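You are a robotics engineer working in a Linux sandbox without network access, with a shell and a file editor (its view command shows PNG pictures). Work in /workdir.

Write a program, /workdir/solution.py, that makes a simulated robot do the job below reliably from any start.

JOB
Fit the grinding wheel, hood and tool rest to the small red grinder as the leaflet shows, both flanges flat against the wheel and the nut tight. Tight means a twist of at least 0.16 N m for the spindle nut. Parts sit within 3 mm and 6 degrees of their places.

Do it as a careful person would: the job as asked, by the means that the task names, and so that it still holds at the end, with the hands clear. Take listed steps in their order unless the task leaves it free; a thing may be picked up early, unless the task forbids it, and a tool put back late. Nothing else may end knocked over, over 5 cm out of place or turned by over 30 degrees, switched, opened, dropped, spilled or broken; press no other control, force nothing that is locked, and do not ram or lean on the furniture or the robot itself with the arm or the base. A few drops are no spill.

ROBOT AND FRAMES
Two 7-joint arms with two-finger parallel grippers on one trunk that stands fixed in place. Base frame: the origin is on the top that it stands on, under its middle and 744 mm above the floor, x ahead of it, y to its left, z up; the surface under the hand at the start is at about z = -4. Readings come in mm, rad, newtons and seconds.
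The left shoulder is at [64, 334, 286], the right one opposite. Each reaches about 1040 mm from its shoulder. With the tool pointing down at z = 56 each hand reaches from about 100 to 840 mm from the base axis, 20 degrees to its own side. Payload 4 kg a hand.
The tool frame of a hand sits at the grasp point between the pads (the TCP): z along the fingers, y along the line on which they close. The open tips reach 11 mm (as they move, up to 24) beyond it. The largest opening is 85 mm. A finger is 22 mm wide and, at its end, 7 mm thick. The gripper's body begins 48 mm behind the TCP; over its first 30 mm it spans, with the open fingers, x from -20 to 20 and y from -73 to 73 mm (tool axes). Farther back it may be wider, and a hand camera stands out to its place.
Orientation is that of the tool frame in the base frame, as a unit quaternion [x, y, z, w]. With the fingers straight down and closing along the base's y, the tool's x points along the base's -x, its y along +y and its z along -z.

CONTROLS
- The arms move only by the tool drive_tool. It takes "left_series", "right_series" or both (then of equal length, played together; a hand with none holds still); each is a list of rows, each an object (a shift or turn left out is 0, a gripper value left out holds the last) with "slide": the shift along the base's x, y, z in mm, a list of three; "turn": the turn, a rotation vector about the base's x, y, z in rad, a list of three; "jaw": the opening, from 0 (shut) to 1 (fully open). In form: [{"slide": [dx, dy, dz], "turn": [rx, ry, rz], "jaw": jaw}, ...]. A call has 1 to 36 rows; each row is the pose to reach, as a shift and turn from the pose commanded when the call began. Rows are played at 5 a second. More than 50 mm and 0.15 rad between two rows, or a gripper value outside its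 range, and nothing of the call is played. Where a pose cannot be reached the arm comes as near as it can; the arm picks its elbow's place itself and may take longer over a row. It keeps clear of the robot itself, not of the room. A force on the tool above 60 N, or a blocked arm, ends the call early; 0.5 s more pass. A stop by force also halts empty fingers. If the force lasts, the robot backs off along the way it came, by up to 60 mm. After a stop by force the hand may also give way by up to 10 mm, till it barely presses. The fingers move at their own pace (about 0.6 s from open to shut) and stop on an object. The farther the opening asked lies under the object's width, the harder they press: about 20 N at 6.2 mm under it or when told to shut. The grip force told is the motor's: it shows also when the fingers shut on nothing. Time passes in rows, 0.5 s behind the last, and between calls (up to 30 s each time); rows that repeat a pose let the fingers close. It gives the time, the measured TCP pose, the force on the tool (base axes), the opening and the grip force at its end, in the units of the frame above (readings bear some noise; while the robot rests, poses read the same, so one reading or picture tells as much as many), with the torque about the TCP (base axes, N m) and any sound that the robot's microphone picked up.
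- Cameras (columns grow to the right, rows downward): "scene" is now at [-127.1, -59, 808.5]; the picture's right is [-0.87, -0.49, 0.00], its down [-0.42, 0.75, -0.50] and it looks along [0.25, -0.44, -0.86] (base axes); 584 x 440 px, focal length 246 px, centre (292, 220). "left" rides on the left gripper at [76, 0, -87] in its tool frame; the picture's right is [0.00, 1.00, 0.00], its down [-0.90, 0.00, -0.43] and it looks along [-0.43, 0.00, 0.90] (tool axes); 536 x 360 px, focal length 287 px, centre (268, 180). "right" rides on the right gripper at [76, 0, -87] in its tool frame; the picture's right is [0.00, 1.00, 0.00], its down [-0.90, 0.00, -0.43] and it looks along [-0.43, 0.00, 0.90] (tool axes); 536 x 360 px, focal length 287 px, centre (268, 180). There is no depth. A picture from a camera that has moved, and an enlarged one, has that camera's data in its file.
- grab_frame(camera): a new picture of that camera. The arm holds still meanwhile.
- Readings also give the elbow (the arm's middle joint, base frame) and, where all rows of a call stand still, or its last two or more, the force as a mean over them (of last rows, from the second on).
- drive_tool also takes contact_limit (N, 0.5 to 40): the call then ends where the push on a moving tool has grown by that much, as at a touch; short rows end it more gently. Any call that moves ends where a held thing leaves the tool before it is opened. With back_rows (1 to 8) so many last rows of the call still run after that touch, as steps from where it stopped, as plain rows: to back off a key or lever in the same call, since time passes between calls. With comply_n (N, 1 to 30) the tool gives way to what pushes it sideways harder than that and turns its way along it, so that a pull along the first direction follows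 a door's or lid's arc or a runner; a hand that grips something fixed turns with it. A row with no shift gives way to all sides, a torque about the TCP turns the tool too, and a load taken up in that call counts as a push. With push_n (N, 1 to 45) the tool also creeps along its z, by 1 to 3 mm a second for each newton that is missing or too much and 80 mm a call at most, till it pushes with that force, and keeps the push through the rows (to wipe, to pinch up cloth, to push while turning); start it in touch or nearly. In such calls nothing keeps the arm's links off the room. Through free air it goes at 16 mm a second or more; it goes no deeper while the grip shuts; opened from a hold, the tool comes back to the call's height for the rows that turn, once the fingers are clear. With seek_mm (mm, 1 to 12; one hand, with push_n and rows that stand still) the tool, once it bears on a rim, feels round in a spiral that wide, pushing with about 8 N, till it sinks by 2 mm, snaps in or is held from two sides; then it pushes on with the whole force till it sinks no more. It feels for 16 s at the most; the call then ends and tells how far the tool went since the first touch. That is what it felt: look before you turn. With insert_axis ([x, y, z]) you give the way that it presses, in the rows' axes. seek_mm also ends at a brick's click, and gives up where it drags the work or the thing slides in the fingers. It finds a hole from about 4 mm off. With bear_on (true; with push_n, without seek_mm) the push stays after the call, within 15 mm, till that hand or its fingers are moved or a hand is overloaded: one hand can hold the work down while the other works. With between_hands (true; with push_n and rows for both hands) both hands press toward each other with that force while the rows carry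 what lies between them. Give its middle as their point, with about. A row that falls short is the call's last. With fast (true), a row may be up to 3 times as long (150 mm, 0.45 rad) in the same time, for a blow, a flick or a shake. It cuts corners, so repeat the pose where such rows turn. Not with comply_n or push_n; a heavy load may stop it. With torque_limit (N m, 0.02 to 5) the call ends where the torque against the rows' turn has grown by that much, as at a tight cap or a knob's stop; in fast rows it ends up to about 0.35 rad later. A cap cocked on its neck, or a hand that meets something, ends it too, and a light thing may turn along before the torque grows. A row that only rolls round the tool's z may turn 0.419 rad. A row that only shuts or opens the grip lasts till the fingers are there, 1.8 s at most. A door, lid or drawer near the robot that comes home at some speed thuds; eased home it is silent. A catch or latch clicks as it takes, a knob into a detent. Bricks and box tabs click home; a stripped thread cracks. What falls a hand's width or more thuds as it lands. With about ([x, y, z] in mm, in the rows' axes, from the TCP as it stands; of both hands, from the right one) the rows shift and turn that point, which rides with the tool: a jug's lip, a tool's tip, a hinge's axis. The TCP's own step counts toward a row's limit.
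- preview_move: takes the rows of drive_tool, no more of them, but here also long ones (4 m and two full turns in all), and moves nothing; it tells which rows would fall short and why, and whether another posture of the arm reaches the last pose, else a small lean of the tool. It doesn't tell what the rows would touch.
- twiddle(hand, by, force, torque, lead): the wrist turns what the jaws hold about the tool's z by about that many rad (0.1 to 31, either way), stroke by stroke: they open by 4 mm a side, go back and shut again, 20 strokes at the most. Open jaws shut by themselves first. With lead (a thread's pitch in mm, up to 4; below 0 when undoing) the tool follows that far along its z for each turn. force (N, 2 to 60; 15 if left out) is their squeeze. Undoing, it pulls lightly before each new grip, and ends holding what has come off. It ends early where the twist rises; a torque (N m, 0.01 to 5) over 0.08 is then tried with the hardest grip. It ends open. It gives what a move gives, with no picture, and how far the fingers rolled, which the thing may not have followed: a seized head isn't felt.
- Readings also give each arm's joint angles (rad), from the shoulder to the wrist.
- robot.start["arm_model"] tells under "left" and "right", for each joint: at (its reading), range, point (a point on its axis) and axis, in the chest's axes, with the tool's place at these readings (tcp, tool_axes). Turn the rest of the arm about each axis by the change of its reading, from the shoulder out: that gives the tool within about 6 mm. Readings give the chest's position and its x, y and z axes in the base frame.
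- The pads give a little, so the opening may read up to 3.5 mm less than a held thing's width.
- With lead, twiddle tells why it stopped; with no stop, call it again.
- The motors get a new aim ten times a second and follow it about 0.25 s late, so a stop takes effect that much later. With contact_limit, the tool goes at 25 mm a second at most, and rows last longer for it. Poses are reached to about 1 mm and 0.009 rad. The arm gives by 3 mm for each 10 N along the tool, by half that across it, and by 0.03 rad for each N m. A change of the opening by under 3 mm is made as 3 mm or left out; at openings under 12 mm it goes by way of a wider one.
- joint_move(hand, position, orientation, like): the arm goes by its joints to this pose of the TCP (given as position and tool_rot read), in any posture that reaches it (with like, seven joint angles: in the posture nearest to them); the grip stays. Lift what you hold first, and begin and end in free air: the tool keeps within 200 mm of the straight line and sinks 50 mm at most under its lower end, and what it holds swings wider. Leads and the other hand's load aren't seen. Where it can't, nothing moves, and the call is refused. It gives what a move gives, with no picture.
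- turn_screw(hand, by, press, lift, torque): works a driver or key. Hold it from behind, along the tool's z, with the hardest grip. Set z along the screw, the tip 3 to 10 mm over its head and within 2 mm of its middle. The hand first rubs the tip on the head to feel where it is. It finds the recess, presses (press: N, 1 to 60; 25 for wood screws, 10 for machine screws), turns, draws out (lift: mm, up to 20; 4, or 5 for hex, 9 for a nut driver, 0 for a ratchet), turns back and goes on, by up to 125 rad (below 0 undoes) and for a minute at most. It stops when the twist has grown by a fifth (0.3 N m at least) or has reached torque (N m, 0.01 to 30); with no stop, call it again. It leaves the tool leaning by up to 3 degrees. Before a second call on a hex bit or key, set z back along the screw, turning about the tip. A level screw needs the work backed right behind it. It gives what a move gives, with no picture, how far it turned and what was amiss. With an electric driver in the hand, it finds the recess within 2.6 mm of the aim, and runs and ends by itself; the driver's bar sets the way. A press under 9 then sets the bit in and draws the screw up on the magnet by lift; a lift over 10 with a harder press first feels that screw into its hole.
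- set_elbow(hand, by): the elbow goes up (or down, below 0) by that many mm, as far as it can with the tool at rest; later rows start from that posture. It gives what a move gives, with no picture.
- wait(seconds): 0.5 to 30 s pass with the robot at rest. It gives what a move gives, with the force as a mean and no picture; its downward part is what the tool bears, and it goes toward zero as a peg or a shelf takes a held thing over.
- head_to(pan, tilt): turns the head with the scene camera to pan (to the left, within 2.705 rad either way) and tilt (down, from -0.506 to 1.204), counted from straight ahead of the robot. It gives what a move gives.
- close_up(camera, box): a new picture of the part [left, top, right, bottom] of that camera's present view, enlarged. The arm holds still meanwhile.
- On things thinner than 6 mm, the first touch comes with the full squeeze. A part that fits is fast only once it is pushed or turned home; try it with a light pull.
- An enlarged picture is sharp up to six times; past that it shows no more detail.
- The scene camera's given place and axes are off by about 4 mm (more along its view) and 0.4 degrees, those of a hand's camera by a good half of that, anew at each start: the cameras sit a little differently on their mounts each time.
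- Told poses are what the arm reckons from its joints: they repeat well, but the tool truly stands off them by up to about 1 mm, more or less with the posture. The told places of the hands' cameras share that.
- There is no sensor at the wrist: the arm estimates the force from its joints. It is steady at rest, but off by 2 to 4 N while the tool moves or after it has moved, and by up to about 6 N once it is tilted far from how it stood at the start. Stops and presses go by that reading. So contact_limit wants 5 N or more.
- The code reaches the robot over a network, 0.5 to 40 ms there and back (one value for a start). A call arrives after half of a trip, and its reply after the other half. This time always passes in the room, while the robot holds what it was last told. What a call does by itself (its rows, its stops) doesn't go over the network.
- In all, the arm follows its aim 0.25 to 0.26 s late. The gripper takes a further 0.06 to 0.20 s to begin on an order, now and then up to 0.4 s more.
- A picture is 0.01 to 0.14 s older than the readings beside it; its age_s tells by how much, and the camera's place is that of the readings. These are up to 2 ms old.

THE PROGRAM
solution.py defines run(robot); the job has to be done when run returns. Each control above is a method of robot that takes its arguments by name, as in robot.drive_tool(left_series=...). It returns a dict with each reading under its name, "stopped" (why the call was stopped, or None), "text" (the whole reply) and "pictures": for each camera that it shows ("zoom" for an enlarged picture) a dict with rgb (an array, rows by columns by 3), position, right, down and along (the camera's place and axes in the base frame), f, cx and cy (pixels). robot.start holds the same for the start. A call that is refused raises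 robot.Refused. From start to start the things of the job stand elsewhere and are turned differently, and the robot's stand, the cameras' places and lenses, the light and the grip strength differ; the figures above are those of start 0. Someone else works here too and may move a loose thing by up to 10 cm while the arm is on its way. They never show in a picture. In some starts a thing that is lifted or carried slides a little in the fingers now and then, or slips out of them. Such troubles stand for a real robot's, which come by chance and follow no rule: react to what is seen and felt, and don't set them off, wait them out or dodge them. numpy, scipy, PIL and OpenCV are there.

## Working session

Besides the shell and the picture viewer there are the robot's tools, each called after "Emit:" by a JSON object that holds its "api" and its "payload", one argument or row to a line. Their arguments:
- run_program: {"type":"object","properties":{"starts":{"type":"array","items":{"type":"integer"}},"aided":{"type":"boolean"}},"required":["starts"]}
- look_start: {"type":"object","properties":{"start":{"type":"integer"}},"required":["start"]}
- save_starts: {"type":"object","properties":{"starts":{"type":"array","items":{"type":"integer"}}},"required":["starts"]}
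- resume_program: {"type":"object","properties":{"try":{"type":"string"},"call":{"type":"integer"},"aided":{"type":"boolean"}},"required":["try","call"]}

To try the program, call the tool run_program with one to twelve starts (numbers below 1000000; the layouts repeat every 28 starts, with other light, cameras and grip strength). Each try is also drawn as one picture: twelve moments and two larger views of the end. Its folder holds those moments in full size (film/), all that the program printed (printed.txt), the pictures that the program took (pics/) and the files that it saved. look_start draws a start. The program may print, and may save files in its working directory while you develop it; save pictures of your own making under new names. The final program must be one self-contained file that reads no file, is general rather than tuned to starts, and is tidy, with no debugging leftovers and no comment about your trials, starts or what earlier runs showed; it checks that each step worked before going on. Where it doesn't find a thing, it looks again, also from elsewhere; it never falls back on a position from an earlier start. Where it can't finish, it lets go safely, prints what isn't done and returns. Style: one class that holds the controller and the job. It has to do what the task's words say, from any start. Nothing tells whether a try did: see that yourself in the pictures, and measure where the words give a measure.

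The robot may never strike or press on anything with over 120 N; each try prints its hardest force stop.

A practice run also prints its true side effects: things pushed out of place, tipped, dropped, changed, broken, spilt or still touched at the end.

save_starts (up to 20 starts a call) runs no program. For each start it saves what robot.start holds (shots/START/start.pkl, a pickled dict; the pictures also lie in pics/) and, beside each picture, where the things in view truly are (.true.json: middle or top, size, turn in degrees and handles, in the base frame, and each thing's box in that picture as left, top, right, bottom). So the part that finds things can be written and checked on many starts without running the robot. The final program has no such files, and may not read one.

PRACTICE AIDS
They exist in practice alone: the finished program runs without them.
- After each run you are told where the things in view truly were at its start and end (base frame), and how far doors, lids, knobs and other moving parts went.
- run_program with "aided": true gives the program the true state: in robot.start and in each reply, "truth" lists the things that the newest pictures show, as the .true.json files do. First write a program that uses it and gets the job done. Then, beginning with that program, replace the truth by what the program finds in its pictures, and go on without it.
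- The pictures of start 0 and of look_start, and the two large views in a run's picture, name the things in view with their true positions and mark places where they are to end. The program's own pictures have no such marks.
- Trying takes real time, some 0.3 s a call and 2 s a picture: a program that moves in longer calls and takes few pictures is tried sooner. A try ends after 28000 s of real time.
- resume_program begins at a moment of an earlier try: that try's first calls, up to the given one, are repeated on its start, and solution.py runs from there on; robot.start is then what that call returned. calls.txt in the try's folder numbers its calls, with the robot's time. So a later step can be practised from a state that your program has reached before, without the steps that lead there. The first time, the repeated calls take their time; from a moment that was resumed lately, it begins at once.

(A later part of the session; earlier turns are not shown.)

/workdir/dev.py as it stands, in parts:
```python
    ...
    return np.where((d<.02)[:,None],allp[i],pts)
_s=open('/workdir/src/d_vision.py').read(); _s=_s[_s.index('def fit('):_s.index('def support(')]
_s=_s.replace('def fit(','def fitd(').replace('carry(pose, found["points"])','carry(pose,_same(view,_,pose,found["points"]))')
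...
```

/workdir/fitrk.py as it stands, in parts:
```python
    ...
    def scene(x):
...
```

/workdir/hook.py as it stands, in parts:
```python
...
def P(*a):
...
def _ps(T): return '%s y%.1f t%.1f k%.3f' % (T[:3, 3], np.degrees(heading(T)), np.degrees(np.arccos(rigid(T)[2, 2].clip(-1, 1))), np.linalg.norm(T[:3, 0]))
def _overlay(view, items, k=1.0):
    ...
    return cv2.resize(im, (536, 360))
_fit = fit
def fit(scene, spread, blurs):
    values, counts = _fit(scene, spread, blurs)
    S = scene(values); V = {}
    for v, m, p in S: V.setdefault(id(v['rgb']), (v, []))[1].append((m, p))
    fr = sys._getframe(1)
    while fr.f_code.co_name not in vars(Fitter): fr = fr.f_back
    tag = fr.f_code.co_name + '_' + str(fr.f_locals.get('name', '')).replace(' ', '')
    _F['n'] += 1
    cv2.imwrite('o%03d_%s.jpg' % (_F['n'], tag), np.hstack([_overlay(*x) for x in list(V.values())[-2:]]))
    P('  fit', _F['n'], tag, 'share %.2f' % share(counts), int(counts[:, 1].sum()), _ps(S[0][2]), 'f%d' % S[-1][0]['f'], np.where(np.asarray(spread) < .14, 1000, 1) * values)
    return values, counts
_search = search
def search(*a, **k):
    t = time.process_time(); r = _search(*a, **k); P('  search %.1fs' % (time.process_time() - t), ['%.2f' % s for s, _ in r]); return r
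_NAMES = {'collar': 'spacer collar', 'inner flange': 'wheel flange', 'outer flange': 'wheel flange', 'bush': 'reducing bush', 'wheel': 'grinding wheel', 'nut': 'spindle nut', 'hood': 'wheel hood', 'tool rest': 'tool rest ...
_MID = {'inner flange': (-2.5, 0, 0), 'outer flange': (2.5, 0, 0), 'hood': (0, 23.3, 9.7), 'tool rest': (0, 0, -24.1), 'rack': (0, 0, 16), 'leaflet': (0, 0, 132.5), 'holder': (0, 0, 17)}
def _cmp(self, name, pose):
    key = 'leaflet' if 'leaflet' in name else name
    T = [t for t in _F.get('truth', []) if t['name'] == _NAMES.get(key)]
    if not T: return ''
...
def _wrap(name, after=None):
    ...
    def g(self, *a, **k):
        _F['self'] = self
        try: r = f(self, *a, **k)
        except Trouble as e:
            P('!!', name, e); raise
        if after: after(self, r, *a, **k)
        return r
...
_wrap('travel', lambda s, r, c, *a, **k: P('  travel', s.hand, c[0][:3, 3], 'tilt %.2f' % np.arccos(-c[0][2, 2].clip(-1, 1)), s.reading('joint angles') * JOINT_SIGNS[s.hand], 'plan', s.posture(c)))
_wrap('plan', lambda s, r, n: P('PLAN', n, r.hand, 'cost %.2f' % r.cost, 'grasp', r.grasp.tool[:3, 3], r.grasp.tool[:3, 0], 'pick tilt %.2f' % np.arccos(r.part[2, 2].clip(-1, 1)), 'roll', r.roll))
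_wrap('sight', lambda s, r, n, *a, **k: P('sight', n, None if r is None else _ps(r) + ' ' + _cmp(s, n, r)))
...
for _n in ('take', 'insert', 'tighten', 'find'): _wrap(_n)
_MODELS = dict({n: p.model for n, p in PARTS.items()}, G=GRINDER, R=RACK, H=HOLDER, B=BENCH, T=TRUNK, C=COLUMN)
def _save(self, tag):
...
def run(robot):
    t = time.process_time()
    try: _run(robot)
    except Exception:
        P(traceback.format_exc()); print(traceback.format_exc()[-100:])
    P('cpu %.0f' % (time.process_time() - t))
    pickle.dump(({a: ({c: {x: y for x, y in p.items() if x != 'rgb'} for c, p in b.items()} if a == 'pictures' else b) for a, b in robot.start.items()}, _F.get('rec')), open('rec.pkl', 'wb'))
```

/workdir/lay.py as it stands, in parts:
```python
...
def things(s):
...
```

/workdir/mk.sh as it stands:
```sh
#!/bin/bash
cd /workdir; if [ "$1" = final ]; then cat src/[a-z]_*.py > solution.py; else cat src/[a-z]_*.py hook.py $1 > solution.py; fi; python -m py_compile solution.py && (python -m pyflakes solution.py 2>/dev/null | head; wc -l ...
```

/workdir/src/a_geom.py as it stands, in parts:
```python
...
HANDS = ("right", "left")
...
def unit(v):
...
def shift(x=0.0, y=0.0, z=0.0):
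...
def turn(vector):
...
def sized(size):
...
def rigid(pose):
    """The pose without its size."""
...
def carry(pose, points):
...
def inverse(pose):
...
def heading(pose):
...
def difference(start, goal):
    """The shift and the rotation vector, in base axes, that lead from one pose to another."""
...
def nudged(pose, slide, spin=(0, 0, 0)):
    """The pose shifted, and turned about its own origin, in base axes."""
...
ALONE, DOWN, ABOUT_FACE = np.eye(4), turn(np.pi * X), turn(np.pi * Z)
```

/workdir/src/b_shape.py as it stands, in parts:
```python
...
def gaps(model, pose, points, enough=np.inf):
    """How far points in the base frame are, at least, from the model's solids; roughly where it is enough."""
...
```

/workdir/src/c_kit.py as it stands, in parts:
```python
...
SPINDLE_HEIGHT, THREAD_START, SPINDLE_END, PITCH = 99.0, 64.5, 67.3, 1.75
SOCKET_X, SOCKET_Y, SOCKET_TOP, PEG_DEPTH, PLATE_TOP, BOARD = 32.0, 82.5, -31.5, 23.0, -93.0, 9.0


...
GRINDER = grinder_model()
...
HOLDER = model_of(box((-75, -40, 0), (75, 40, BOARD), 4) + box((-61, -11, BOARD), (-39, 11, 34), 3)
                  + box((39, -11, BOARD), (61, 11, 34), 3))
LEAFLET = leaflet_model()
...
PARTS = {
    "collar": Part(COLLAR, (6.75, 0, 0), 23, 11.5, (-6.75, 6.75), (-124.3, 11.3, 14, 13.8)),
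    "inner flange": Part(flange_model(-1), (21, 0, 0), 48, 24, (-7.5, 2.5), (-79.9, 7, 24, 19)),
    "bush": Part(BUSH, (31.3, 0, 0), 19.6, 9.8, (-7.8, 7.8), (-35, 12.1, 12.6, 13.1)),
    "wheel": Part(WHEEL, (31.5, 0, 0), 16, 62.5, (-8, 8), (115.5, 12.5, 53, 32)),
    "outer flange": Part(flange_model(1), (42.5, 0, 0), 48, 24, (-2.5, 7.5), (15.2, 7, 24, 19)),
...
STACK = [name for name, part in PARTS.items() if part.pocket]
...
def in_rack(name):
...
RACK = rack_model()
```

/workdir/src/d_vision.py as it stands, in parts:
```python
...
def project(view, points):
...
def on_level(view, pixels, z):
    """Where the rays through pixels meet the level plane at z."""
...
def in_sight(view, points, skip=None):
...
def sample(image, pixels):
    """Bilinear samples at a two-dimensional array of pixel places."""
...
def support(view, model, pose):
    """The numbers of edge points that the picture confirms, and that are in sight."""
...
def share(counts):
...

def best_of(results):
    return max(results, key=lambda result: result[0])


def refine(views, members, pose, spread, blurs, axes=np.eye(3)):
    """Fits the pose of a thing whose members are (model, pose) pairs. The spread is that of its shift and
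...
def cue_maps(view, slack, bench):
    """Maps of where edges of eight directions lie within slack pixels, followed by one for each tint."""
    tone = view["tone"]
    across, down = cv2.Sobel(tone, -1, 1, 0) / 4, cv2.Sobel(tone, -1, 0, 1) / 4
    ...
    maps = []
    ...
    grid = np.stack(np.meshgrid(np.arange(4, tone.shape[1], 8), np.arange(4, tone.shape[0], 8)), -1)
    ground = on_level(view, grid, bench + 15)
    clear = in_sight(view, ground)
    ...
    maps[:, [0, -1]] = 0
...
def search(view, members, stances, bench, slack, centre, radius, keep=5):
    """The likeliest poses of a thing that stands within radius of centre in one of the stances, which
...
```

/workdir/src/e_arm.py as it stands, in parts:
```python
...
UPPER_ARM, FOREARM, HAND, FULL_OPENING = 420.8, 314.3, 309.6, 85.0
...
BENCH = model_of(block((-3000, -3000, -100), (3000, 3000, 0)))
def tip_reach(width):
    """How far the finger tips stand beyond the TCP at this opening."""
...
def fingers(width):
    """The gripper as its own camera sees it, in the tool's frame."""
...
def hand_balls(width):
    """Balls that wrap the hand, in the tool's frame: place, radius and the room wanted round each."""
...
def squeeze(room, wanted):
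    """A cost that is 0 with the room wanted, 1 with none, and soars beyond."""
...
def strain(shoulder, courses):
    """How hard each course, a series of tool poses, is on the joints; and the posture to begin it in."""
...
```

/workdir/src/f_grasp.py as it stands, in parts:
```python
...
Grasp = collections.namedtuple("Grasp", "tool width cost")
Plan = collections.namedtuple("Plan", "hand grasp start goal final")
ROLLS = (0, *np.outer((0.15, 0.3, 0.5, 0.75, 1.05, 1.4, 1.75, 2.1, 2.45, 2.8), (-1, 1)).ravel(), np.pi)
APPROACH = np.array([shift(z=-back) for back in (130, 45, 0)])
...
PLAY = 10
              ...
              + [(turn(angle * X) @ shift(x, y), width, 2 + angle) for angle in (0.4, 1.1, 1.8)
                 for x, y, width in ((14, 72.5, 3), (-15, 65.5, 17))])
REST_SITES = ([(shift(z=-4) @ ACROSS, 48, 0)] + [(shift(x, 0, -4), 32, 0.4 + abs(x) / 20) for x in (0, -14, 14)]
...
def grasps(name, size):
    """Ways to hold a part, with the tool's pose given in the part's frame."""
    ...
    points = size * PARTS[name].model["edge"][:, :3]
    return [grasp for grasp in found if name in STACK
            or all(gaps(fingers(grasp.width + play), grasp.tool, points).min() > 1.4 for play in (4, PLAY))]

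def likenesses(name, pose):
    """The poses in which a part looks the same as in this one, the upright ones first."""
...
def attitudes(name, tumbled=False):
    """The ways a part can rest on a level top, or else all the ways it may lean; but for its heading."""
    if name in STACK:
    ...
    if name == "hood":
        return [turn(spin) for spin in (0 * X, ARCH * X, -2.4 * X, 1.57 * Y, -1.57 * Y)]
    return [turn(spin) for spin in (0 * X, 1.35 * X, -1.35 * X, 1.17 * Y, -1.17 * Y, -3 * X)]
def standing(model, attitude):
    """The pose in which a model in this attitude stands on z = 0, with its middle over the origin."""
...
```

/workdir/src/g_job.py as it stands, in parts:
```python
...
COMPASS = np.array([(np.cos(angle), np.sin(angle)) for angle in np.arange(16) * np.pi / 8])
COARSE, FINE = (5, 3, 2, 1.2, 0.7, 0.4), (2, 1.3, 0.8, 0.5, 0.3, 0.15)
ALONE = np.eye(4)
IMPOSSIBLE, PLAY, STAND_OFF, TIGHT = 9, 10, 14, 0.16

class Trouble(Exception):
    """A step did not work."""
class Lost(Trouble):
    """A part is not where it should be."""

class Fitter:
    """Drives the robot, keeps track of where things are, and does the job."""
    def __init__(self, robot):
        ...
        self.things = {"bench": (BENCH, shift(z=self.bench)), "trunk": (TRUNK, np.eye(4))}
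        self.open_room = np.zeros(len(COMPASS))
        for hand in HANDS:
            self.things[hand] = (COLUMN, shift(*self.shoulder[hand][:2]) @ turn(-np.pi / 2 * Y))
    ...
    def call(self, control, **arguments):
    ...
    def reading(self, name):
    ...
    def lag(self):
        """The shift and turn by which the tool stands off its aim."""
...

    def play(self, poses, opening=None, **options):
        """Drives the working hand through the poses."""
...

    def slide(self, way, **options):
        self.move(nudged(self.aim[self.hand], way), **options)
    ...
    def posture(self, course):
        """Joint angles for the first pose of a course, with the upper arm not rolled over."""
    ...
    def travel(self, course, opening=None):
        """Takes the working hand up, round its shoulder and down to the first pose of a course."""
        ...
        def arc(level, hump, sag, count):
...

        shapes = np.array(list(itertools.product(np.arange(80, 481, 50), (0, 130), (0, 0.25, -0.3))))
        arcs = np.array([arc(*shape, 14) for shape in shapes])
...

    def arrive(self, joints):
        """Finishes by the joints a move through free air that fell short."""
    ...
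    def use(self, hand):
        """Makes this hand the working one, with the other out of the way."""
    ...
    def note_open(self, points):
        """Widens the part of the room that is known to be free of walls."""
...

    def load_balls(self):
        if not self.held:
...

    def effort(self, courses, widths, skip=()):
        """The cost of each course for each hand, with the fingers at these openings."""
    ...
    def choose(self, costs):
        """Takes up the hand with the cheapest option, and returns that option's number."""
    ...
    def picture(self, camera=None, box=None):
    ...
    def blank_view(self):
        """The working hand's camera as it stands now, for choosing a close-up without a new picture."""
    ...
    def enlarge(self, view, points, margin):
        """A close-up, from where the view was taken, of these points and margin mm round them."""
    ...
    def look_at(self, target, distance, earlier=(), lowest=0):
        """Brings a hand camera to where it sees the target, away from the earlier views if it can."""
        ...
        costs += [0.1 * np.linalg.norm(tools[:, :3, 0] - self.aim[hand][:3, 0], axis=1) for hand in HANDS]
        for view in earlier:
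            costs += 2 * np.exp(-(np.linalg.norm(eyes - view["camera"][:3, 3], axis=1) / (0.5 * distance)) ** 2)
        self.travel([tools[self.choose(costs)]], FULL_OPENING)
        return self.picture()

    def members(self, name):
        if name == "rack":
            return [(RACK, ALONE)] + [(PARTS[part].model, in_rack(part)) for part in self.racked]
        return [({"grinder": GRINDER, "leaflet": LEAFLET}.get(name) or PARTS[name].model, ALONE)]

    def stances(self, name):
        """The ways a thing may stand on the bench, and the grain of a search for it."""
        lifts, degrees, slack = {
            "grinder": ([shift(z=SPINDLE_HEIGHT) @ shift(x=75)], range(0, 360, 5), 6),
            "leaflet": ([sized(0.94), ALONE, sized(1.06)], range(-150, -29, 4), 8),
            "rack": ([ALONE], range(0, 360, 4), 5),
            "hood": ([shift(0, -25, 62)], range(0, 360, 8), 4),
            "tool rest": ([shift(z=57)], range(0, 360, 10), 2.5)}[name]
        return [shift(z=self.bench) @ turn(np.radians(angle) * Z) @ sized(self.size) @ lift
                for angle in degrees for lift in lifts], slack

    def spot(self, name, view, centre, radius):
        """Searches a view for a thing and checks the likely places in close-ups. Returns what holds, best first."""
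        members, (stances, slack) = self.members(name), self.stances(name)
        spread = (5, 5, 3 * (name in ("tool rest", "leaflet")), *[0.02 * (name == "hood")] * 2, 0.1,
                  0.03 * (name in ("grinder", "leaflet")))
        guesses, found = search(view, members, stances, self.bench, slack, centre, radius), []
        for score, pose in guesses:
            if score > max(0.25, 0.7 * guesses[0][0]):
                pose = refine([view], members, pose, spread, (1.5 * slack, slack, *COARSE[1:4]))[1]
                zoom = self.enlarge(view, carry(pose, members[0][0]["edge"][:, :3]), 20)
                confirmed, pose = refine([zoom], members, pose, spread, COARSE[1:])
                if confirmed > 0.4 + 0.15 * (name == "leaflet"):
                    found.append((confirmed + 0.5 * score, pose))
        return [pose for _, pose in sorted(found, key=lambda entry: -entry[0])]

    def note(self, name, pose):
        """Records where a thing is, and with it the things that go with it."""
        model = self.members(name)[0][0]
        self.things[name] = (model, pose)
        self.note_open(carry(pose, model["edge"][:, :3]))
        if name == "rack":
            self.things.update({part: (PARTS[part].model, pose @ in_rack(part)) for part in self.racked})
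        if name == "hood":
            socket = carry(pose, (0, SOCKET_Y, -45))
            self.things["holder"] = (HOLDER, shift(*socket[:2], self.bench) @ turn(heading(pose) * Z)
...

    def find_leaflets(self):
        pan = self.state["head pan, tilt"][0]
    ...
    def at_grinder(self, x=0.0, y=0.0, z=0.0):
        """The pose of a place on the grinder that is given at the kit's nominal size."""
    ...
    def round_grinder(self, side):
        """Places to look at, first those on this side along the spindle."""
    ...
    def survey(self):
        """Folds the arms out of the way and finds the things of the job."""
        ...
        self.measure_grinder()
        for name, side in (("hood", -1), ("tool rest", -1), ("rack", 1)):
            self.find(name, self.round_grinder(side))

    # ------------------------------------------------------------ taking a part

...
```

```bash
cd /workdir && python - <<'E'
p='src/c_kit.py'; s=open(p).read()
s=s.replace('''PLATE_TOP, BOARD = 32.0, 82.5, -31.5, 23.0, -93.0, 9.0
''','''PLATE_TOP, BOARD = 32.0, 82.5, -31.5, 23.0, -93.0, 9.0
''')
open(p,'w').write(s)
p='src/f_grasp.py'; s=open(p).read()
s=s.replace("(0 * X, ARCH * X, -2.4 * X, 1.57 * Y, -1.57 * Y)","(0.768 * X, 1.57 * Y, -1.57 * Y, 0 * X, -2.4 * X)")
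s=s.replace('''"""The ways a part can rest on a level top, or else all the ways it may lean; but for its heading."""''','''"""But for its heading: the usual ways a part rests, the steady ones first; or else all ways it may lean."""''')
open(p,'w').write(s)

p='src/d_vision.py'; s=open(p).read()
s=s.replace("ground = on_level(view, grid, bench + 15)","ground = on_level(view, grid, bench + 36)")
s+='''def bare_places(view, bench):
    """Places round which the view shows nothing but the bench, each with the radius that is free."""
    span = np.arange(-300, 301, 5)
    grid = np.stack(np.meshgrid(span, span, [0]), -1)[:, :, 0] + on_level(view, view["centre"], bench)
    seen, tone = in_sight(dict(view, screens=()), grid), sample(view["tone"], project(view, grid))
    light = tone.mean(-1)
    hue = tone - light[..., None]
    plain = (seen & (np.linalg.norm(hue - np.median(hue[seen], 0), axis=-1) < 0.09)
             & (np.abs(light - cv2.blur(light, (5, 5))) < 0.1) & (np.abs(light - np.median(light[seen])) < 0.4))
    free = 5 * cv2.distanceTransform(np.pad(plain, 1).astype(np.uint8), cv2.DIST_L2, 3)[1:-1:6, 1:-1:6]
    return np.column_stack([grid[::6, ::6][free > 45], free[free > 45]])


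'''
open(p,'w').write(s)

p='src/g_job.py'; s=open(p).read()
def swap(a,b,new):
    global s
    i=s.index(a); j=s.index(b,i) if b else len(s); s=s[:i]+new+s[j:]
swap('ALONE = np.eye(4)','class Trouble','''IMPOSSIBLE, GENTLE, TIGHT = 9, 14, 0.16
Held = collections.namedtuple("Held", "name pose width")


''')
s=s.replace('"""A part is not where it should be."""','"""A thing is nowhere to be found."""')
s=s.replace("        self.open_room = np.zeros(len(COMPASS))\n","        self.open_room, self.bare = np.zeros(len(COMPASS)), []\n")
swap('    def play(','    def slide(','''    def play(self, poses, opening=None, **feeling):
        """Drives the working hand through the poses. Only a move that feels its way may end early."""
        jaw = {} if opening is None else {"jaw": float(min(opening / FULL_OPENING, 1))}
        for first in range(0, len(poses), 36):
            steps = [difference(self.aim[self.hand], pose) for pose in poses[first:first + 36]]
            rows = [{"slide": slide.tolist(), "turn": spin.tolist(), **jaw} for slide, spin in steps]
            stopped = self.call("drive_tool", **{self.hand + "_series": rows}, **feeling)["stopped"]
            self.aim[self.hand] = self.tool() if stopped else nudged(self.aim[self.hand], *steps[-1])
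            if self.held and abs(self.reading("gripper_width") - self.held.width) > 1.5:
                self.held = self.held._replace(width=self.reading("gripper_width"))
                raise Trouble(f"the {self.held.name} has slipped")
            if stopped and not feeling:
                raise Trouble(stopped)
            if stopped:
                return

    def move(self, goal, step=40, **options):
        """Drives the working hand to the goal in a straight line, by so many mm a row."""
        start = self.aim[self.hand]
        slide, spin = difference(start, goal)
        count = int(max(np.linalg.norm(slide), 290 * np.linalg.norm(spin)) / step) + 1
        self.play([nudged(start, slide * k / count, spin * k / count) for k in range(1, count + 1)], **options)

''')
swap('        shapes = np.array(list(itertools.product(np.arange(80','    def arrive(','''        shapes = np.array(list(itertools.product(np.geomspace(80, 480, 12), (0, 130), (0, 0.25, -0.3))))
        arcs = np.array([arc(*shape, 14) for shape in shapes])
        crowding = self.crowding(arcs, hand_balls(self.held.width if self.held else FULL_OPENING) + (0, 0, 0, 6, 15))
        if self.held:
            load = carry(self.held.pose, PARTS[self.held.name].model["edge"][::5, :3])
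            crowding += self.crowding(shift(z=-20) @ arcs, np.column_stack([load, np.full((len(load), 2), 6)]))
        stretch = strain(shoulder, arcs.reshape(-1, 1, 4, 4))[0].reshape(len(arcs), -1)
        shape = shapes[np.argmin(crowding.max(1) + crowding.mean(1) + 0.3 * stretch.mean(1)
                                 + np.abs(shapes) @ (0.002, 0.002, 0.2))]
        step = GENTLE if self.held else 40
        strides = np.linalg.norm([difference(*pair) for pair in itertools.pairwise(arc(*shape, 21))], axis=2)
        poses = arc(*shape, int(20 * (strides * (1, 300)).max() / step) + 2)
        self.move(poses[0], step)
        self.play(poses[1:], opening)
        self.arrive(self.posture([poses[-1], *course]))
        self.move(goal, step)
        self.arrive(joints)

''')
swap('    def load_balls(','    def effort(','''    def room(self, points, enough=np.inf, skip=()):
        """How far points are from the nearest thing."""
        return functools.reduce(np.minimum, (gaps(*thing, points, enough)
                                             for name, thing in self.things.items() if name not in skip))

    def crowding(self, tools, balls, skip=()):
        """A cost for each tool pose, by how near the balls that it carries come to anything."""
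        points = balls[:, :3] @ np.swapaxes(tools[..., :3, :3], -1, -2) + tools[..., None, :3, 3]
        radii, wanted = balls[:, 3:].T
        large = radii >= radii.max() / 2
        beyond = (points[..., large, :2] @ COMPASS.T - self.open_room).max(-1) + radii[large]
        return (squeeze(self.room(points, radii + wanted, skip) - radii, wanted).max(-1)
                + (beyond.max(-1).clip(0) / 80) ** 2)

''')
s=s.replace('''        self.travel([tools[self.choose(costs)]], FULL_OPENING)
        return self.picture()
''','''        self.travel([tools[self.choose(costs)]], FULL_OPENING)
        view = self.picture()
        self.bare.append(bare_places(view, self.bench))
        return view

    def views_of(self, places, distance):
        """Yields views of the bench at these places, as far as a hand gets there."""
        views = []
        for place in places:
            centre = np.array([*place[:2], self.bench + 30])
            try:
                views.append(self.look_at(centre, distance, views, lowest=self.bench + distance - 110))
            except Trouble:
                continue
            yield views[-1], centre
''')
swap('    def members(','    def find_leaflets(','''    def members(self, name):
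        if name == "rack":
            return [(RACK, ALONE)] + [(PARTS[part].model, in_rack(part)) for part in self.racked]
        return [({"grinder": GRINDER, "leaflet": LEAFLET}.get(name) or PARTS[name].model, ALONE)]

    def spot(self, name, view, centre, radius):
        """Searches a view for a thing that stands upright, and checks the likely places in close-ups.
        Returns the poses that hold, the best first."""
        lifts, degrees, slack = {
            "grinder": ([shift(z=SPINDLE_HEIGHT) @ shift(x=75)], range(0, 360, 5), 6),
            "leaflet": ([sized(0.94), ALONE, sized(1.06)], range(-150, -29, 4), 8),
            "rack": ([ALONE], range(0, 360, 4), 5)}[name]
        stances = [shift(z=self.bench) @ turn(np.radians(angle) * Z) @ sized(self.size) @ lift
                   for angle in degrees for lift in lifts]
        members, spread = self.members(name), (5, 5, 3 * (name == "leaflet"), 0, 0, 0.1, 0.03 * (name != "rack"))
        guesses, found = search(view, members, stances, self.bench, slack, centre, radius), []
        for score, pose in guesses:
            if score > max(0.25, 0.7 * guesses[0][0]):
                pose = refine([view], members, pose, spread, (1.5 * slack, slack, *COARSE[1:4]))[1]
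                zoom = self.enlarge(view, carry(pose, members[0][0]["edge"][:, :3]), 20)
                confirmed, pose = refine([zoom], members, pose, spread, COARSE[1:])
                if confirmed > 0.4 + 0.15 * (name == "leaflet"):
                    found.append((confirmed + 0.5 * score, pose))
        return [pose for _, pose in ranked(found)]

    def note(self, name, pose):
        """Records where a thing is, and with it the things that go with it."""
        model = self.members(name)[0][0]
        self.things[name] = (model, pose)
        self.note_open(carry(pose, model["edge"][:, :3]))
        if name == "rack":
            self.things.update({part: (PARTS[part].model, pose @ in_rack(part)) for part in self.racked})
        if name == "hood" and rigid(pose)[2, 2] > 0.98 and pose[2, 3] < self.bench + 80:
            socket = carry(pose, (0, SOCKET_Y, -45))
            self.things["holder"] = (HOLDER, shift(*socket[:2], self.bench) @ turn(heading(pose) * Z)
                                     @ sized(self.size) @ shift(x=50))
        if name == "grinder":
            self.size = np.linalg.norm(pose[:3, 0])
            self.bench = pose[2, 3] - SPINDLE_HEIGHT * self.size
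            self.things["bench"] = (BENCH, shift(z=self.bench))

    def find(self, name, places):
        """Looks for the grinder or the rack round each of the places in turn."""
        for view, centre in self.views_of(places, 440):
            for pose in self.spot(name, view, centre, 330):
                return self.note(name, pose)
        raise Lost(f"the {name} is not to be found")

    def close_look(self, name, view, middle):
        """Fits a part, which may lie any way round near a point, in a close-up. Returns how well
        the best pose is confirmed, the close-up and the likely poses."""
        model, members = PARTS[name].model, self.members(name)
        span = np.linalg.norm(model["half"])
        zoom = self.enlarge(view, [middle], 1.1 * span + 10)
        stances = [shift(z=middle[2]) @ turn(angle * Z) @ attitude @ sized(self.size) @ shift(*-model["middle"])
                   for attitude in attitudes(name, tumbled=True) for angle in np.arange(16) * np.pi / 8]
        guesses = search(zoom, members, stances, middle[2], span / 12, middle, 0.4 * span + 3, keep=10)
        fits = ranked(refine([zoom], members, guess, (5, 5, 10, 0.2, 0.2, 0.2, 0), np.geomspace(span / 12, 0.25, 7))
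                      for _, guess in guesses)
        return fits[0][0], zoom, [pose for _, pose in fits[:5]]

    def locate(self, name, places, likely=()):
        """Looks for a part round each of the places in turn, and measures it from two sides."""
        model, members = PARTS[name].model, self.members(name)
        span = np.linalg.norm(model["half"])
        distance = min(12 * span + 30, 440)
        stances = [shift(z=self.bench + 5) @ turn(angle * Z) @ sized(self.size) @ standing(model, attitude)
                   for attitude in attitudes(name) for angle in np.arange(0, 2 * np.pi, 2 / np.sqrt(span))]
        for view, centre in self.views_of(places, distance):
            guesses = search(view, members, stances, self.bench, 0.43 * np.sqrt(span), centre, 0.75 * distance, 40)
            middles, looks = [], []
            for middle in [*likely, *(carry(pose, model["middle"]) for _, pose in guesses)]:
                if len(looks) < 6 and all(look[0] < 0.7 and np.linalg.norm(middle - other) > 0.6 * span
                                          for look, other in zip(looks, middles)):
                    middles.append(middle)
                    looks.append(self.close_look(name, view, middle))
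            for confirmed, zoom, poses in ranked(looks)[:2]:
                if confirmed > 0.45:
                    middle, ray = carry(poses[0], model["middle"]), unit(poses[0][:3, 3] - view["camera"][:3, 3])
                    other = self.enlarge(self.look_at(middle, 200 + span, [view]), [middle], 1.1 * span + 20)
                    confirmed, pose = best_of(
                        refine([zoom, other], members, nudged(pose, depth * ray), (5, 5, 10, 0.1, 0.1, 0.1, 0),
                               np.geomspace(3, 0.25, 6)) for pose in poses for depth in (-10, 0, 10))
                    if min(share(support(picture, model, pose)) for picture in (zoom, other)) > 0.45:
                        return self.note(name, pose)
        raise Lost(f"the {name} is not to be found")

''')
s=s.replace('''        for name, side in (("hood", -1), ("tool rest", -1), ("rack", 1)):
            self.find(name, self.round_grinder(side))
''','''        for name in ("hood", "tool rest"):
            self.locate(name, self.round_grinder(-1))
        self.find("rack", self.round_grinder(1))
''')
s=s.replace('''        for view in earlier:
            costs += 2 * np.exp(-(np.linalg.norm(eyes - view["camera"][:3, 3], axis=1) / (0.5 * distance)) ** 2)
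''','''        for view in earlier:
            costs += 2 * np.exp(8 * (unit(eyes - target) @ unit(view["camera"][:3, 3] - target) - 1))
''')
swap('    # ------------------------------------------------------------ taking a part',None,'''    # ------------------------------------------------------------ planning

    def way_in(self, name):
        """A part's seat, the direction from which it comes, and how far out it meets its spindle or socket."""
        part = PARTS[name]
        seat = self.at_grinder(*part.seat)
        if name not in STACK:
            return seat, Z, PEG_DEPTH * self.size
        return seat, seat[:3, 0], (SPINDLE_END - part.faces[0] - part.seat[0]) * self.size

    def round_spindle(self, angle):
        return self.at_grinder() @ turn(angle * X) @ inverse(self.at_grinder())

    def on_spindle(self, pose):
        x, y, z = carry(inverse(self.things["grinder"][1]), pose[:3, 3])
        return x < SPINDLE_END + 1 and np.hypot(y, z) < 8

    def stages(self, name):
        """How a part is moved off its seat where its way in begins, and where it ends."""
        _, way, gate = self.way_in(name)
        start = shift(*(gate + (14 if name in STACK else 25)) * way)
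        if name != "nut":
            return np.array([start, ALONE])
        end = shift(*(THREAD_START - PARTS[name].seat[0]) * self.size * way)
        return np.array([start, end, self.round_spindle(-0.6) @ end])

    def ease(self, name, poses, ways, before=ALONE[None], after=ALONE[None], useful=True):
        """The cost of a course of the tool, by hand, by pose of the part and by grasp."""
        courses = before @ poses[:, None, None] @ np.array([way.tool for way in ways])[:, None] @ after
        slant, widths = 1 + courses[..., 2, 2], np.array([way.width for way in ways])
        costs = np.full((len(HANDS), len(poses), len(ways)), np.inf)
        for width in set(widths):
            some = (slant.max(-1) < 0.75) & (widths == width) & useful
            if some.any():
                costs[:, some] = self.effort(courses[some], (width, width + PLAY), [name])
        return np.where(costs < IMPOSSIBLE, costs + 3 * slant.mean(-1), np.inf)

    def resting_poses(self, name, near):
        """Poses in which a part can be left on bare places of the bench."""
        model, bare = PARTS[name].model, np.vstack(self.bare)
        places = bare[:, :3] * (1, 1, 0) + self.bench * Z
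        free = np.minimum(bare[:, 3], self.room(places + 10 * Z, skip=("bench", name)))
        costs = (squeeze(free - 0.7 * model["half"].max(), 80) + np.linalg.norm(places - near, axis=1) / 600
                 + np.linalg.norm(places - self.at_grinder()[:3, 3], axis=1) / 600)
        if not len(places):
            raise Trouble("the bench has no bare place")
        poses = []
        for _ in range(5):
            place = places[costs.argmin()]
            costs = costs + 2 * (np.linalg.norm(places - place, axis=1) < 100)
            poses += [shift(*place) @ turn(angle * Z) @ rigid(sized(self.size) @ standing(model, attitude))
                      for attitude in attitudes(name)[:{"hood": 3, "tool rest": 5}.get(name, 1)]
                      for angle in np.arange(8) * np.pi / 4]
        return np.array(poses)

    def plan(self, name):
        """The easiest way to take a part to its seat, or else to a pose from which it can get there."""
        ways, starts = grasps(name, self.size), likenesses(name, self.things[name][1])
        goals = np.array([self.way_in(name)[0] @ turn(roll * X) for roll in (ROLLS if name in STACK else [0])])
        own = np.add.outer([0.4 * (hand in self.parked) for hand in HANDS], [way.cost for way in ways])[:, None]
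        take = self.ease(name, starts, ways, after=APPROACH) + own
        put = self.ease(name, goals, ways, before=self.stages(name))
        costs = take.min(1, keepdims=True) + put
        final = np.isfinite(costs).any()
        if not final:
            goals = self.resting_poses(name, starts[0, :3, 3])
            onward = put.min(1, keepdims=True) + own
            between = self.ease(name, goals, ways, after=APPROACH[::2],
                                useful=np.isfinite(take).any((0, 1)) | (onward < onward.min() + 2).any((0, 1)))
            remaining = (between + onward).min((0, 2)).clip(None, IMPOSSIBLE)
            costs = take.min(1, keepdims=True) + between + remaining[:, None]
        side, goal, way = np.unravel_index(costs.argmin(), costs.shape)
        if np.isinf(costs.min()):
            raise Trouble(f"neither hand can take the {name} to its place")
        return Plan(HANDS[side], ways[way], starts[take[side, :, way].argmin()], goals[goal], final)

    # ------------------------------------------------------------ taking and leaving a part

    def sight(self, name, pose, spread, axes=np.eye(3)):
        """Looks closely at a part that should be near this pose, and returns its pose."""
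        model, pose = PARTS[name].model, rigid(pose) @ sized(self.size)
        zoom = self.enlarge(self.blank_view(), carry(pose, model["edge"][:, :3]), 14)
        confirmed, pose = best_of(refine([zoom], [(model, ALONE)], pose, spread, blurs, axes)
                                  for blurs in ((3, *FINE), FINE[2:]))
        if confirmed < 0.4:
            raise Trouble(f"the {name} is not where it should be")
        self.things[name] = (model, pose)
        return pose

    def take(self, name, plan):
        """Goes to a part, looks at it on the way down, grips it and lifts it clear."""
        self.use(plan.hand)
        pose, grasp = plan.start, plan.grasp
        self.travel(pose @ grasp.tool @ APPROACH, FULL_OPENING)
        spread = (3, 3, 0, 0, 0, 0.04, 0.004) if name in self.racked else (2, 2, 0.2, 0.005, 0.005, 0.04, 0)
        for _ in range(2):
            pose = self.sight(name, pose, spread)
            self.move(rigid(pose) @ grasp.tool @ APPROACH[1], opening=grasp.width + PLAY)
        goal = rigid(pose) @ grasp.tool
        self.move(goal, contact_limit=8)
        if np.linalg.norm(difference(self.tool(), goal)[0]) > 2.5:
            raise Trouble(f"the fingers do not get round the {name}")
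        self.jaw(0)
        width = self.reading("gripper_width")
        if abs(width - grasp.width) > min(4, 0.7 * grasp.width):
            raise Trouble(f"the fingers missed the {name}")
        held = inverse(self.tool()) @ pose
        self.held = Held(name, shift(y=inverse(grasp.tool)[1, 3] - held[1, 3]) @ held, width)
        self.forget(name)
        if self.on_spindle(pose) and name in STACK:
            self.slide(difference(pose, self.stages(name)[0] @ self.way_in(name)[0])[0], step=4)
        else:
            self.slide(32 * Z, step=8)

    def forget(self, name):
        """Strikes a part off the map, and returns where its middle was."""
        self.racked = [part for part in self.racked if part != name]
        model, pose = self.things.pop(name)
        return carry(pose, model["middle"])

    def set_down(self, goal):
        """Brings the held part to a pose on the bench."""
        tool = goal @ inverse(rigid(self.held.pose))
        self.travel([shift(z=30) @ tool, tool])
        self.move(shift(z=-1.5) @ tool, step=2, contact_limit=7)

    def let_go(self):
        """Opens the fingers a little and draws the hand back along them."""
        if self.held:
            self.things[self.held.name] = (PARTS[self.held.name].model, self.tool() @ self.held.pose)
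            self.held = None
        self.move(self.tool())
        self.jaw(self.reading("gripper_width") + PLAY)
        self.move(self.aim[self.hand] @ APPROACH[1], step=10)

    def free_hand(self):
        """Leaves what the hand still holds where it cannot fall, and draws the hand back."""
        for _ in range(3):
            try:
                if self.held and self.reading("gripper_width") > 1 and not (
                        self.held.name in STACK and self.on_spindle(self.tool() @ self.held.pose)):
                    name, pose, width = self.held
                    goals = self.resting_poses(name, self.tool()[:3, 3])
                    costs = self.ease(name, goals, [Grasp(inverse(rigid(pose)), float(width), 0)], after=APPROACH)
                    self.set_down(goals[costs[HANDS.index(self.hand)].argmin()])
                return self.let_go()
            except Trouble as trouble:
                print(trouble)

    # ------------------------------------------------------------ fitting a part

    def measure_held(self):
        """Measures, in the same pictures, how the part sits in the fingers and where the grinder stands."""
        name, tool = self.held.name, self.tool()
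        members, guess = self.members(name), tool @ self.held.pose
        wide = self.picture()
        views = [wide, self.enlarge(wide, carry(guess, members[0][0]["edge"][:, :3]), 20)]
        pads = tool @ shift(z=tip_reach(self.held.width) - 7)
        swings = [pads @ turn(angle * Y) @ inverse(pads) for angle in ([0] if name in STACK else (0, -0.15, 0.15))]
        slid, pose = best_of(refine(views[1:], members, shift(z=-slip) @ swing @ guess, (2, 0.5, 2, 0.02, 0.05, 0.02, 0),
                                    FINE, tool[:3, :3]) for slip in range(0, 28, 4) for swing in swings)
        ray, slip = unit(guess[:3, 3] - wide["camera"][:3, 3]), pose[:3, 3] - guess[:3, 3]
        if np.linalg.norm(np.cross(slip, ray)) < 1 and name in STACK:
            pose = nudged(pose, -ray * (slip @ ray))
        confirmed, pose = best_of([(slid - 0.05, pose), refine(views[1:], members, guess,
                                                               (0.1, 0.1, 0.1, 0.001, 0.001, 0.001, 0), FINE[2:])])
        if confirmed < 0.3:
            raise Trouble(f"the {name} does not show in the fingers")
        self.held = self.held._replace(pose=inverse(tool) @ pose)
        for view in views:
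            view["screens"].append((members[0][0], pose))
        self.remeasure_grinder(views)

    def remeasure_grinder(self, views):
        confirmed, pose = refine(views, [(GRINDER, ALONE)], self.things["grinder"][1],
                                 (0.5, 0.5, 0, 0, 0, 0.001, 0), FINE)
        if confirmed > 0.3:
            self.things["grinder"] = (GRINDER, pose)

    def seek(self, home, way, margin):
        """Lets the hand feel the held part in and push it on. Tells whether it got within margin of home."""
        for _ in range(3):
            self.play([self.aim[self.hand]] * 5, push_n=12, seek_mm=5, insert_axis=(-way).tolist())
            if difference(home, self.tool())[0] @ way < margin:
                return True
        return False

    def ease_on_wheel(self, home, way):
        """The wheel would tip in the fingers under a push, so it circles lightly against the bush."""
        against = nudged(home, (PARTS["wheel"].width * self.size - 6) * way)
        self.move(against, step=3)
        self.play([nudged(against, 2.6 * np.sin(angle / 6) * (np.cos(angle) * Z + np.sin(angle) * np.cross(way, Z)))
                   for angle in np.linspace(0, 6 * np.pi, 30)])
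        self.move(nudged(home, -2 * way), step=2)
        return True

    def start_thread(self, way):
        """Turns the nut onto the thread, and tells by a light pull whether it has taken."""
        self.slide(-3.5 * way, step=2)
        self.play([self.round_spindle(-0.12 * k) @ self.aim[self.hand] for k in range(1, 6)])
        self.move(nudged(self.tool(), 5 * way), step=2)
        return self.lag()[0] @ way < -2.5

    def insert(self, name, goal):
        """Brings the held part to its seat."""
        rolled = inverse(self.way_in(name)[0]) @ goal
        self.travel(self.stages(name) @ goal @ inverse(rigid(self.held.pose)))
        for _ in range(3):
            self.measure_held()
            seat, way, gate = self.way_in(name)
            home = seat @ rolled @ inverse(rigid(self.held.pose))
            self.move(nudged(home, (gate + 4) * way), GENTLE)
            if name == "wheel":
                done = self.ease_on_wheel(home, way)
            elif name == "nut":
                done = self.seek(home, way, gate - 3.5) and self.start_thread(way)
            else:
                done = self.seek(home, way, 4)
            if done:
                return
            self.slide((gate + 10 - difference(home, self.tool())[0] @ way) * way, step=4)
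        raise Trouble(f"the {name} does not go to its seat")

    def off_seat(self, name):
        """How far, in mm and rad, a part that is in view stands from its seat."""
        seat, way, _ = self.way_in(name)
        out = difference(seat, self.things[name][1])[0] @ way
        spread = (1, 0.2, 0.1, 0, 0.01, 0.01, 0) if name in STACK else (1, 1, 1, 0.02, 0.02, 0.02, 0)
        pose = self.sight(name, nudged(seat, out * way), spread, seat[:3, :3])
        middle = shift(*self.size * PARTS[name].model["middle"])
        return np.linalg.norm(difference(seat @ middle, rigid(pose) @ middle), axis=1)

    # ------------------------------------------------------------ tightening the nut

    def twist(self):
        """The torque on the tool about the spindle, in N m."""
        spindle = self.at_grinder()
        lever = (self.tool()[:3, 3] - spindle[:3, 3]) / 1000
        return spindle[:3, 0] @ (self.reading("torque") + np.cross(lever, self.reading("contact_force")))

    def reach_nut(self):
        """Puts the open fingers round the nut, and returns the poses of a stroke that turns it."""
        seat, width = self.way_in("nut")[0], PARTS["nut"].width * self.size
        options = [(shift(x=out) @ turn(lean * Y) @ side @ DOWN @ shift(z=over - tip_reach(width)),
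                    np.linspace(middle + sweep / 2, middle - sweep / 2, int(sweep / 0.14) + 2),
                    out / 10 + 2 * lean ** 2 + 0.5 * (side is ABOUT_FACE) - sweep + middle ** 2 - over / 20)
                   for out, over in ((4, 8), (8, 8)) for lean in (0, 0.2, 0.4) for side in (ALONE, ABOUT_FACE)
                   for sweep in (1.2, 0.8, 0.5) for middle in (0, -0.3, 0.3, -0.6, 0.6)]
        courses = [[*(seat @ turn(rolls[0] * X) @ tool @ APPROACH[1:]),
                    *(seat @ turn(roll * X) @ tool for roll in (rolls.mean(), rolls[-1]))] for tool, rolls, _ in options]
        choice = self.choose(self.effort(courses, (width, width + PLAY), ["nut"]) + [cost for *_, cost in options])
        tool, rolls, _ = options[choice]
        self.travel(courses[choice], FULL_OPENING)
        self.remeasure_grinder([self.picture()])
        stroke = [self.way_in("nut")[0] @ turn(roll * X) @ tool for roll in rolls]
        self.move(stroke[0], GENTLE, opening=width + PLAY)
        return stroke

    def turn_nut(self, stroke, push):
        """Grips, turns, opens and goes back. Returns the twist that the grip bore at the stroke's end."""
        self.jaw(0)
        self.play([nudged(pose, -push * self.way_in("nut")[1]) for pose in stroke[1:]])
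        loaded = self.twist()
        self.jaw(PARTS["nut"].width * self.size + PLAY)
        twist = loaded - self.twist()
        self.play(stroke[-2::-1])
        return twist

    def tighten(self):
        """Turns the nut down till it is seen to go no farther, and the twist is over what is asked."""
        stroke = self.reach_nut()
        gap, twist, stalled = self.off_seat("nut")[0], 0, []
        while len(stalled) < 24:
            rows, twists = 0, []
            while rows < 22:
                part = stroke[:4] if twist > 1.4 * TIGHT and gap < 3 else stroke
                twist = self.turn_nut(part, 1 if gap < 6 else 3)
                rows, twists = rows + len(part) - 1, twists + [twist]
            before = self.things["nut"][1]
            gap = self.off_seat("nut")[0]
            advance = difference(self.things["nut"][1], before)[0] @ self.way_in("nut")[1]
            stalled = [] if advance > 0.25 else stalled + twists
            if stalled and gap < 3 and np.mean(stalled) > 1.2 * TIGHT:
                return self.move(self.aim[self.hand] @ APPROACH[1], step=10)
        raise Trouble("the nut does not come tight")

    # ------------------------------------------------------------ the whole job

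    def recover(self, name):
        """Empties the hand and looks for a part afresh, outward from where it last was."""
        self.free_hand()
        if self.held:
            raise Trouble(f"the {name} cannot be put down")
        last = self.forget(name)
        rings = [last[:2] + radius * way for radius, every in ((170, 4), (360, 2)) for way in COMPASS[::every]]
        self.locate(name, [last, last, *rings], [last])

    def advance(self, name):
        """Takes a part one step toward its seat. Tells whether it is fitted then."""
        if name != "nut" or not self.on_spindle(self.things[name][1]):
            plan = self.plan(name)
            self.take(name, plan)
            if not plan.final:
                self.set_down(plan.goal)
                self.let_go()
                return False
            self.insert(name, plan.goal)
            self.let_go()
        if name == "nut":
            self.tighten()
        self.jaw(FULL_OPENING)
        distance, angle = self.off_seat(name)
        if distance > (7 if name in STACK[:-1] else 3.5) or angle > 0.1:
            raise Trouble(f"the {name} is off its seat")
        return True

    def fit_part(self, name):
        amiss = False
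        for _ in range(9):
            try:
                if amiss:
                    self.recover(name)
                amiss = False
                if self.advance(name):
                    return
            except Lost:
                raise
            except Trouble as trouble:
                print(trouble)
                amiss = True
        raise Trouble(f"the {name} cannot be fitted")

    def work(self):
        left = list(PARTS)
        try:
            self.survey()
            while left:
                self.fit_part(left[0])
                left.pop(0)
            self.look_at(self.at_grinder(SOCKET_X)[:3, 3], 300)
        except Trouble as trouble:
            print(f"{trouble}; not fitted: {', '.join(left) or 'nothing'}")
            self.free_hand()


def run(robot):
    Fitter(robot).work()
''')
open(p,'w').write(s)
p='src/d_vision.py'; s=open(p).read()
s=s.replace('''def best_of(results):
    return max(results, key=lambda result: result[0])
''','''def ranked(results):
    """Results that begin with their score, the best first."""
    return sorted(results, key=lambda result: -result[0])


def best_of(results):
    return ranked(results)[0]
''').replace("sorted(found, key=lambda entry: -entry[0])","ranked(found)")
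open(p,'w').write(s)
E
./mk.sh final
```

```text
1495 solution.py
```

```bash
cd /workdir && python - <<'E'
s=open('hook.py').read()
a=s.index('_fit = fit'); b=s.index('_search = search')
s=s[:a]+'''_fit = fit
def _ov(tag, S, extra=''):
    V = {}
    for v, m, p in S: V.setdefault(id(v['rgb']), (v, []))[1].append((m, p))
    _F['n'] += 1; counts = np.array([support(*e) for e in S])
    cv2.imwrite('o%03d_%s.jpg' % (_F['n'], tag.replace(' ', '')), np.hstack([_overlay(*x) for x in list(V.values())[-2:]]))
    P('  fit', _F['n'], tag, 'share %.2f' % share(counts), int(counts[:, 1].sum()), _ps(S[0][2]), 'f%d' % S[-1][0]['f'], extra)
def fit(scene, spread, blurs):
    values, counts = _fit(scene, spread, blurs)
    fr = sys._getframe(1)
    while fr.f_code.co_name not in vars(Fitter): fr = fr.f_back
    if fr.f_code.co_name in ('spot', 'measure_grinder'): _ov(fr.f_code.co_name + '_' + str(fr.f_locals.get('name', '')), scene(values))
    return values, counts
_best_of = best_of
def best_of(results):
    r = _best_of(results); fr = sys._getframe(1); L = fr.f_locals; n = fr.f_code.co_name
    vs = {'sight': lambda: [L['zoom']], 'locate': lambda: [L['zoom'], L['other']], 'measure_held': lambda: L['views'][1:]}.get(n)
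    if vs: _ov(n + '_' + L['name'], [(v, PARTS[L['name']].model, r[1]) for v in vs()], ['%.2f' % share(support(v, PARTS[L['name']].model, r[1])) for v in vs()] if n == 'locate' else '')
    return r
'''+s[b:]
s=s.replace("['%.2f' % s for s, _ in r]","['%.2f' % s for s, _ in r[:5]]")
a=s.index("_wrap('plan'"); b=s.index("_MODELS = ")
s=s[:a]+'''_tilt = lambda T: np.degrees(np.arccos(-T[2, 2].clip(-1, 1)))
_wrap('plan', lambda s, r, n: P('PLAN', n, r.hand, 'final' if r.final else 'REGRASP ' + _ps(r.goal), 'w%.0f c%.1f' % r.grasp[1:], 'tips', carry(r.grasp.tool, (0, 0, tip_reach(r.grasp.width))), 'z', r.grasp.tool[:3, 2], 'x', r.grasp.tool[:3, 0], 'tilts %.0f %.0f' % (_tilt(r.start @ r.grasp.tool), _tilt(r.goal @ r.grasp.tool))))
_wrap('sight', lambda s, r, n, *a, **k: P('sight', n, _ps(r), _cmp(s, n, r)))
_wrap('close_look', lambda s, r, n, v, m: _ov('close_' + n, [(r[1], PARTS[n].model, r[2][0])], _cmp(s, n, r[2][0])))
_wrap('off_seat', lambda s, r, n: P('OFF', n, '%.1f %.3f' % tuple(r), (inverse(s.way_in(n)[0]) @ s.things[n][1])[:3, 3]))
_wrap('measure_held', lambda s, r: P('held', s.held[0], s.held[1][:3, 3], _cmp(s, s.held[0], s.tool() @ s.held[1]), 'G', _ps(s.things['grinder'][1])))
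def _pushed(s, r, home, *a):
    R = s.at_grinder()[:3, :3]; P('push', r, difference(home, s.tool())[0] @ R, 'F', s.reading('contact_force') @ R, _cmp(s, s.held[0], s.tool() @ s.held[1]))
_wrap('seek', _pushed); _wrap('ease_on_wheel', _pushed)
_wrap('start_thread', lambda s, r, w: P('thread', r, '%.1f' % (s.lag()[0] @ w)))
_wrap('turn_nut', lambda s, r, st, p: _F.setdefault('tw', []).append('%d:%d' % (len(st) - 1, 100 * r)))
_wrap('tighten', lambda s, r: P('TWISTS', *_F.pop('tw')))
for _n in ('take', 'insert', 'find', 'locate', 'set_down', 'let_go', 'advance'): _wrap(_n)
def _pic(s, v, *a, **k):
    if _F.get('keep'): _F.setdefault('views', []).append((len(_F['rec']), {k: (cv2.imencode('.png', x.astype(np.uint8))[1] if k == 'rgb' else x) for k, x in v.items() if k != 'tone'}, _F.get('truth'), s.size, s.bench))
_wrap('picture', _pic)
'''+s[b:]
s=s.replace('''            P('!!', name, e); raise''','''            if _F['last'] is not e: P('!!', name, e)
            _F['last'] = e; raise''')
s=s.replace('''    P('cpu %.0f' % (time.process_time() - t))
''','''    P('cpu %.0f' % (time.process_time() - t))
    if _F.get('views'):
        with open('views.pkl', 'wb') as f:
            p = pickle.Pickler(f); p.persistent_id = lambda o: next((n for n, m in _MODELS.items() if o is m), None); p.dump(_F['views'])
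''')
s+="_F['keep'] = True\n"
open('hook.py','w').write(s)
E
./mk.sh && sed -i 's/\[a-e\]_/[a-g]_/' dev.py && python - <<'E'
from dev import *
import time
for n in PARTS:
    t=time.time(); g=grasps(n,.97); print(n,len(g),'%.1fs'%(time.time()-t), collections.Counter(round(x.width) for x in g))
E
```

```text
1605 solution.py
collar 87 0.0s Counter({22: 87})
inner flange 124 0.0s Counter({47: 120, 23: 4})
bush 87 0.0s Counter({19: 87})
wheel 6 0.0s Counter({16: 4, 51: 2})
outer flange 124 0.0s Counter({47: 120, 23: 4})
nut 87 0.0s Counter({33: 87})
hood 1968 0.6s Counter({31: 1296, 3: 340, 12: 332})
tool rest 2348 0.6s Counter({31: 1296, 12: 544, 47: 432, 10: 76})
```

```bash
cd /workdir && python - <<'E'
p='src/f_grasp.py'; s=open(p).read()
s=s.replace("((14, 72.5, 3), (-15, 65.5, 17))","((14, 72.1, 3.8), (-15, 64.9, 18.3))")
s=s.replace('''    return [grasp for grasp in found if name in STACK
            or all(gaps(fingers(grasp.width + play), grasp.tool, points).min() > 1.4 for play in (4, PLAY))]''','''
    def clear(grasp):
        return carry(inverse(grasp.tool), points)[:, 2].min() > -40 and all(
            gaps(fingers(grasp.width + play), grasp.tool, points).min() > 1.4 for play in (4, PLAY))

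    return found if name in STACK else list(filter(clear, found))''')
open(p,'w').write(s)
E
./mk.sh
```

```text
1609 solution.py
```

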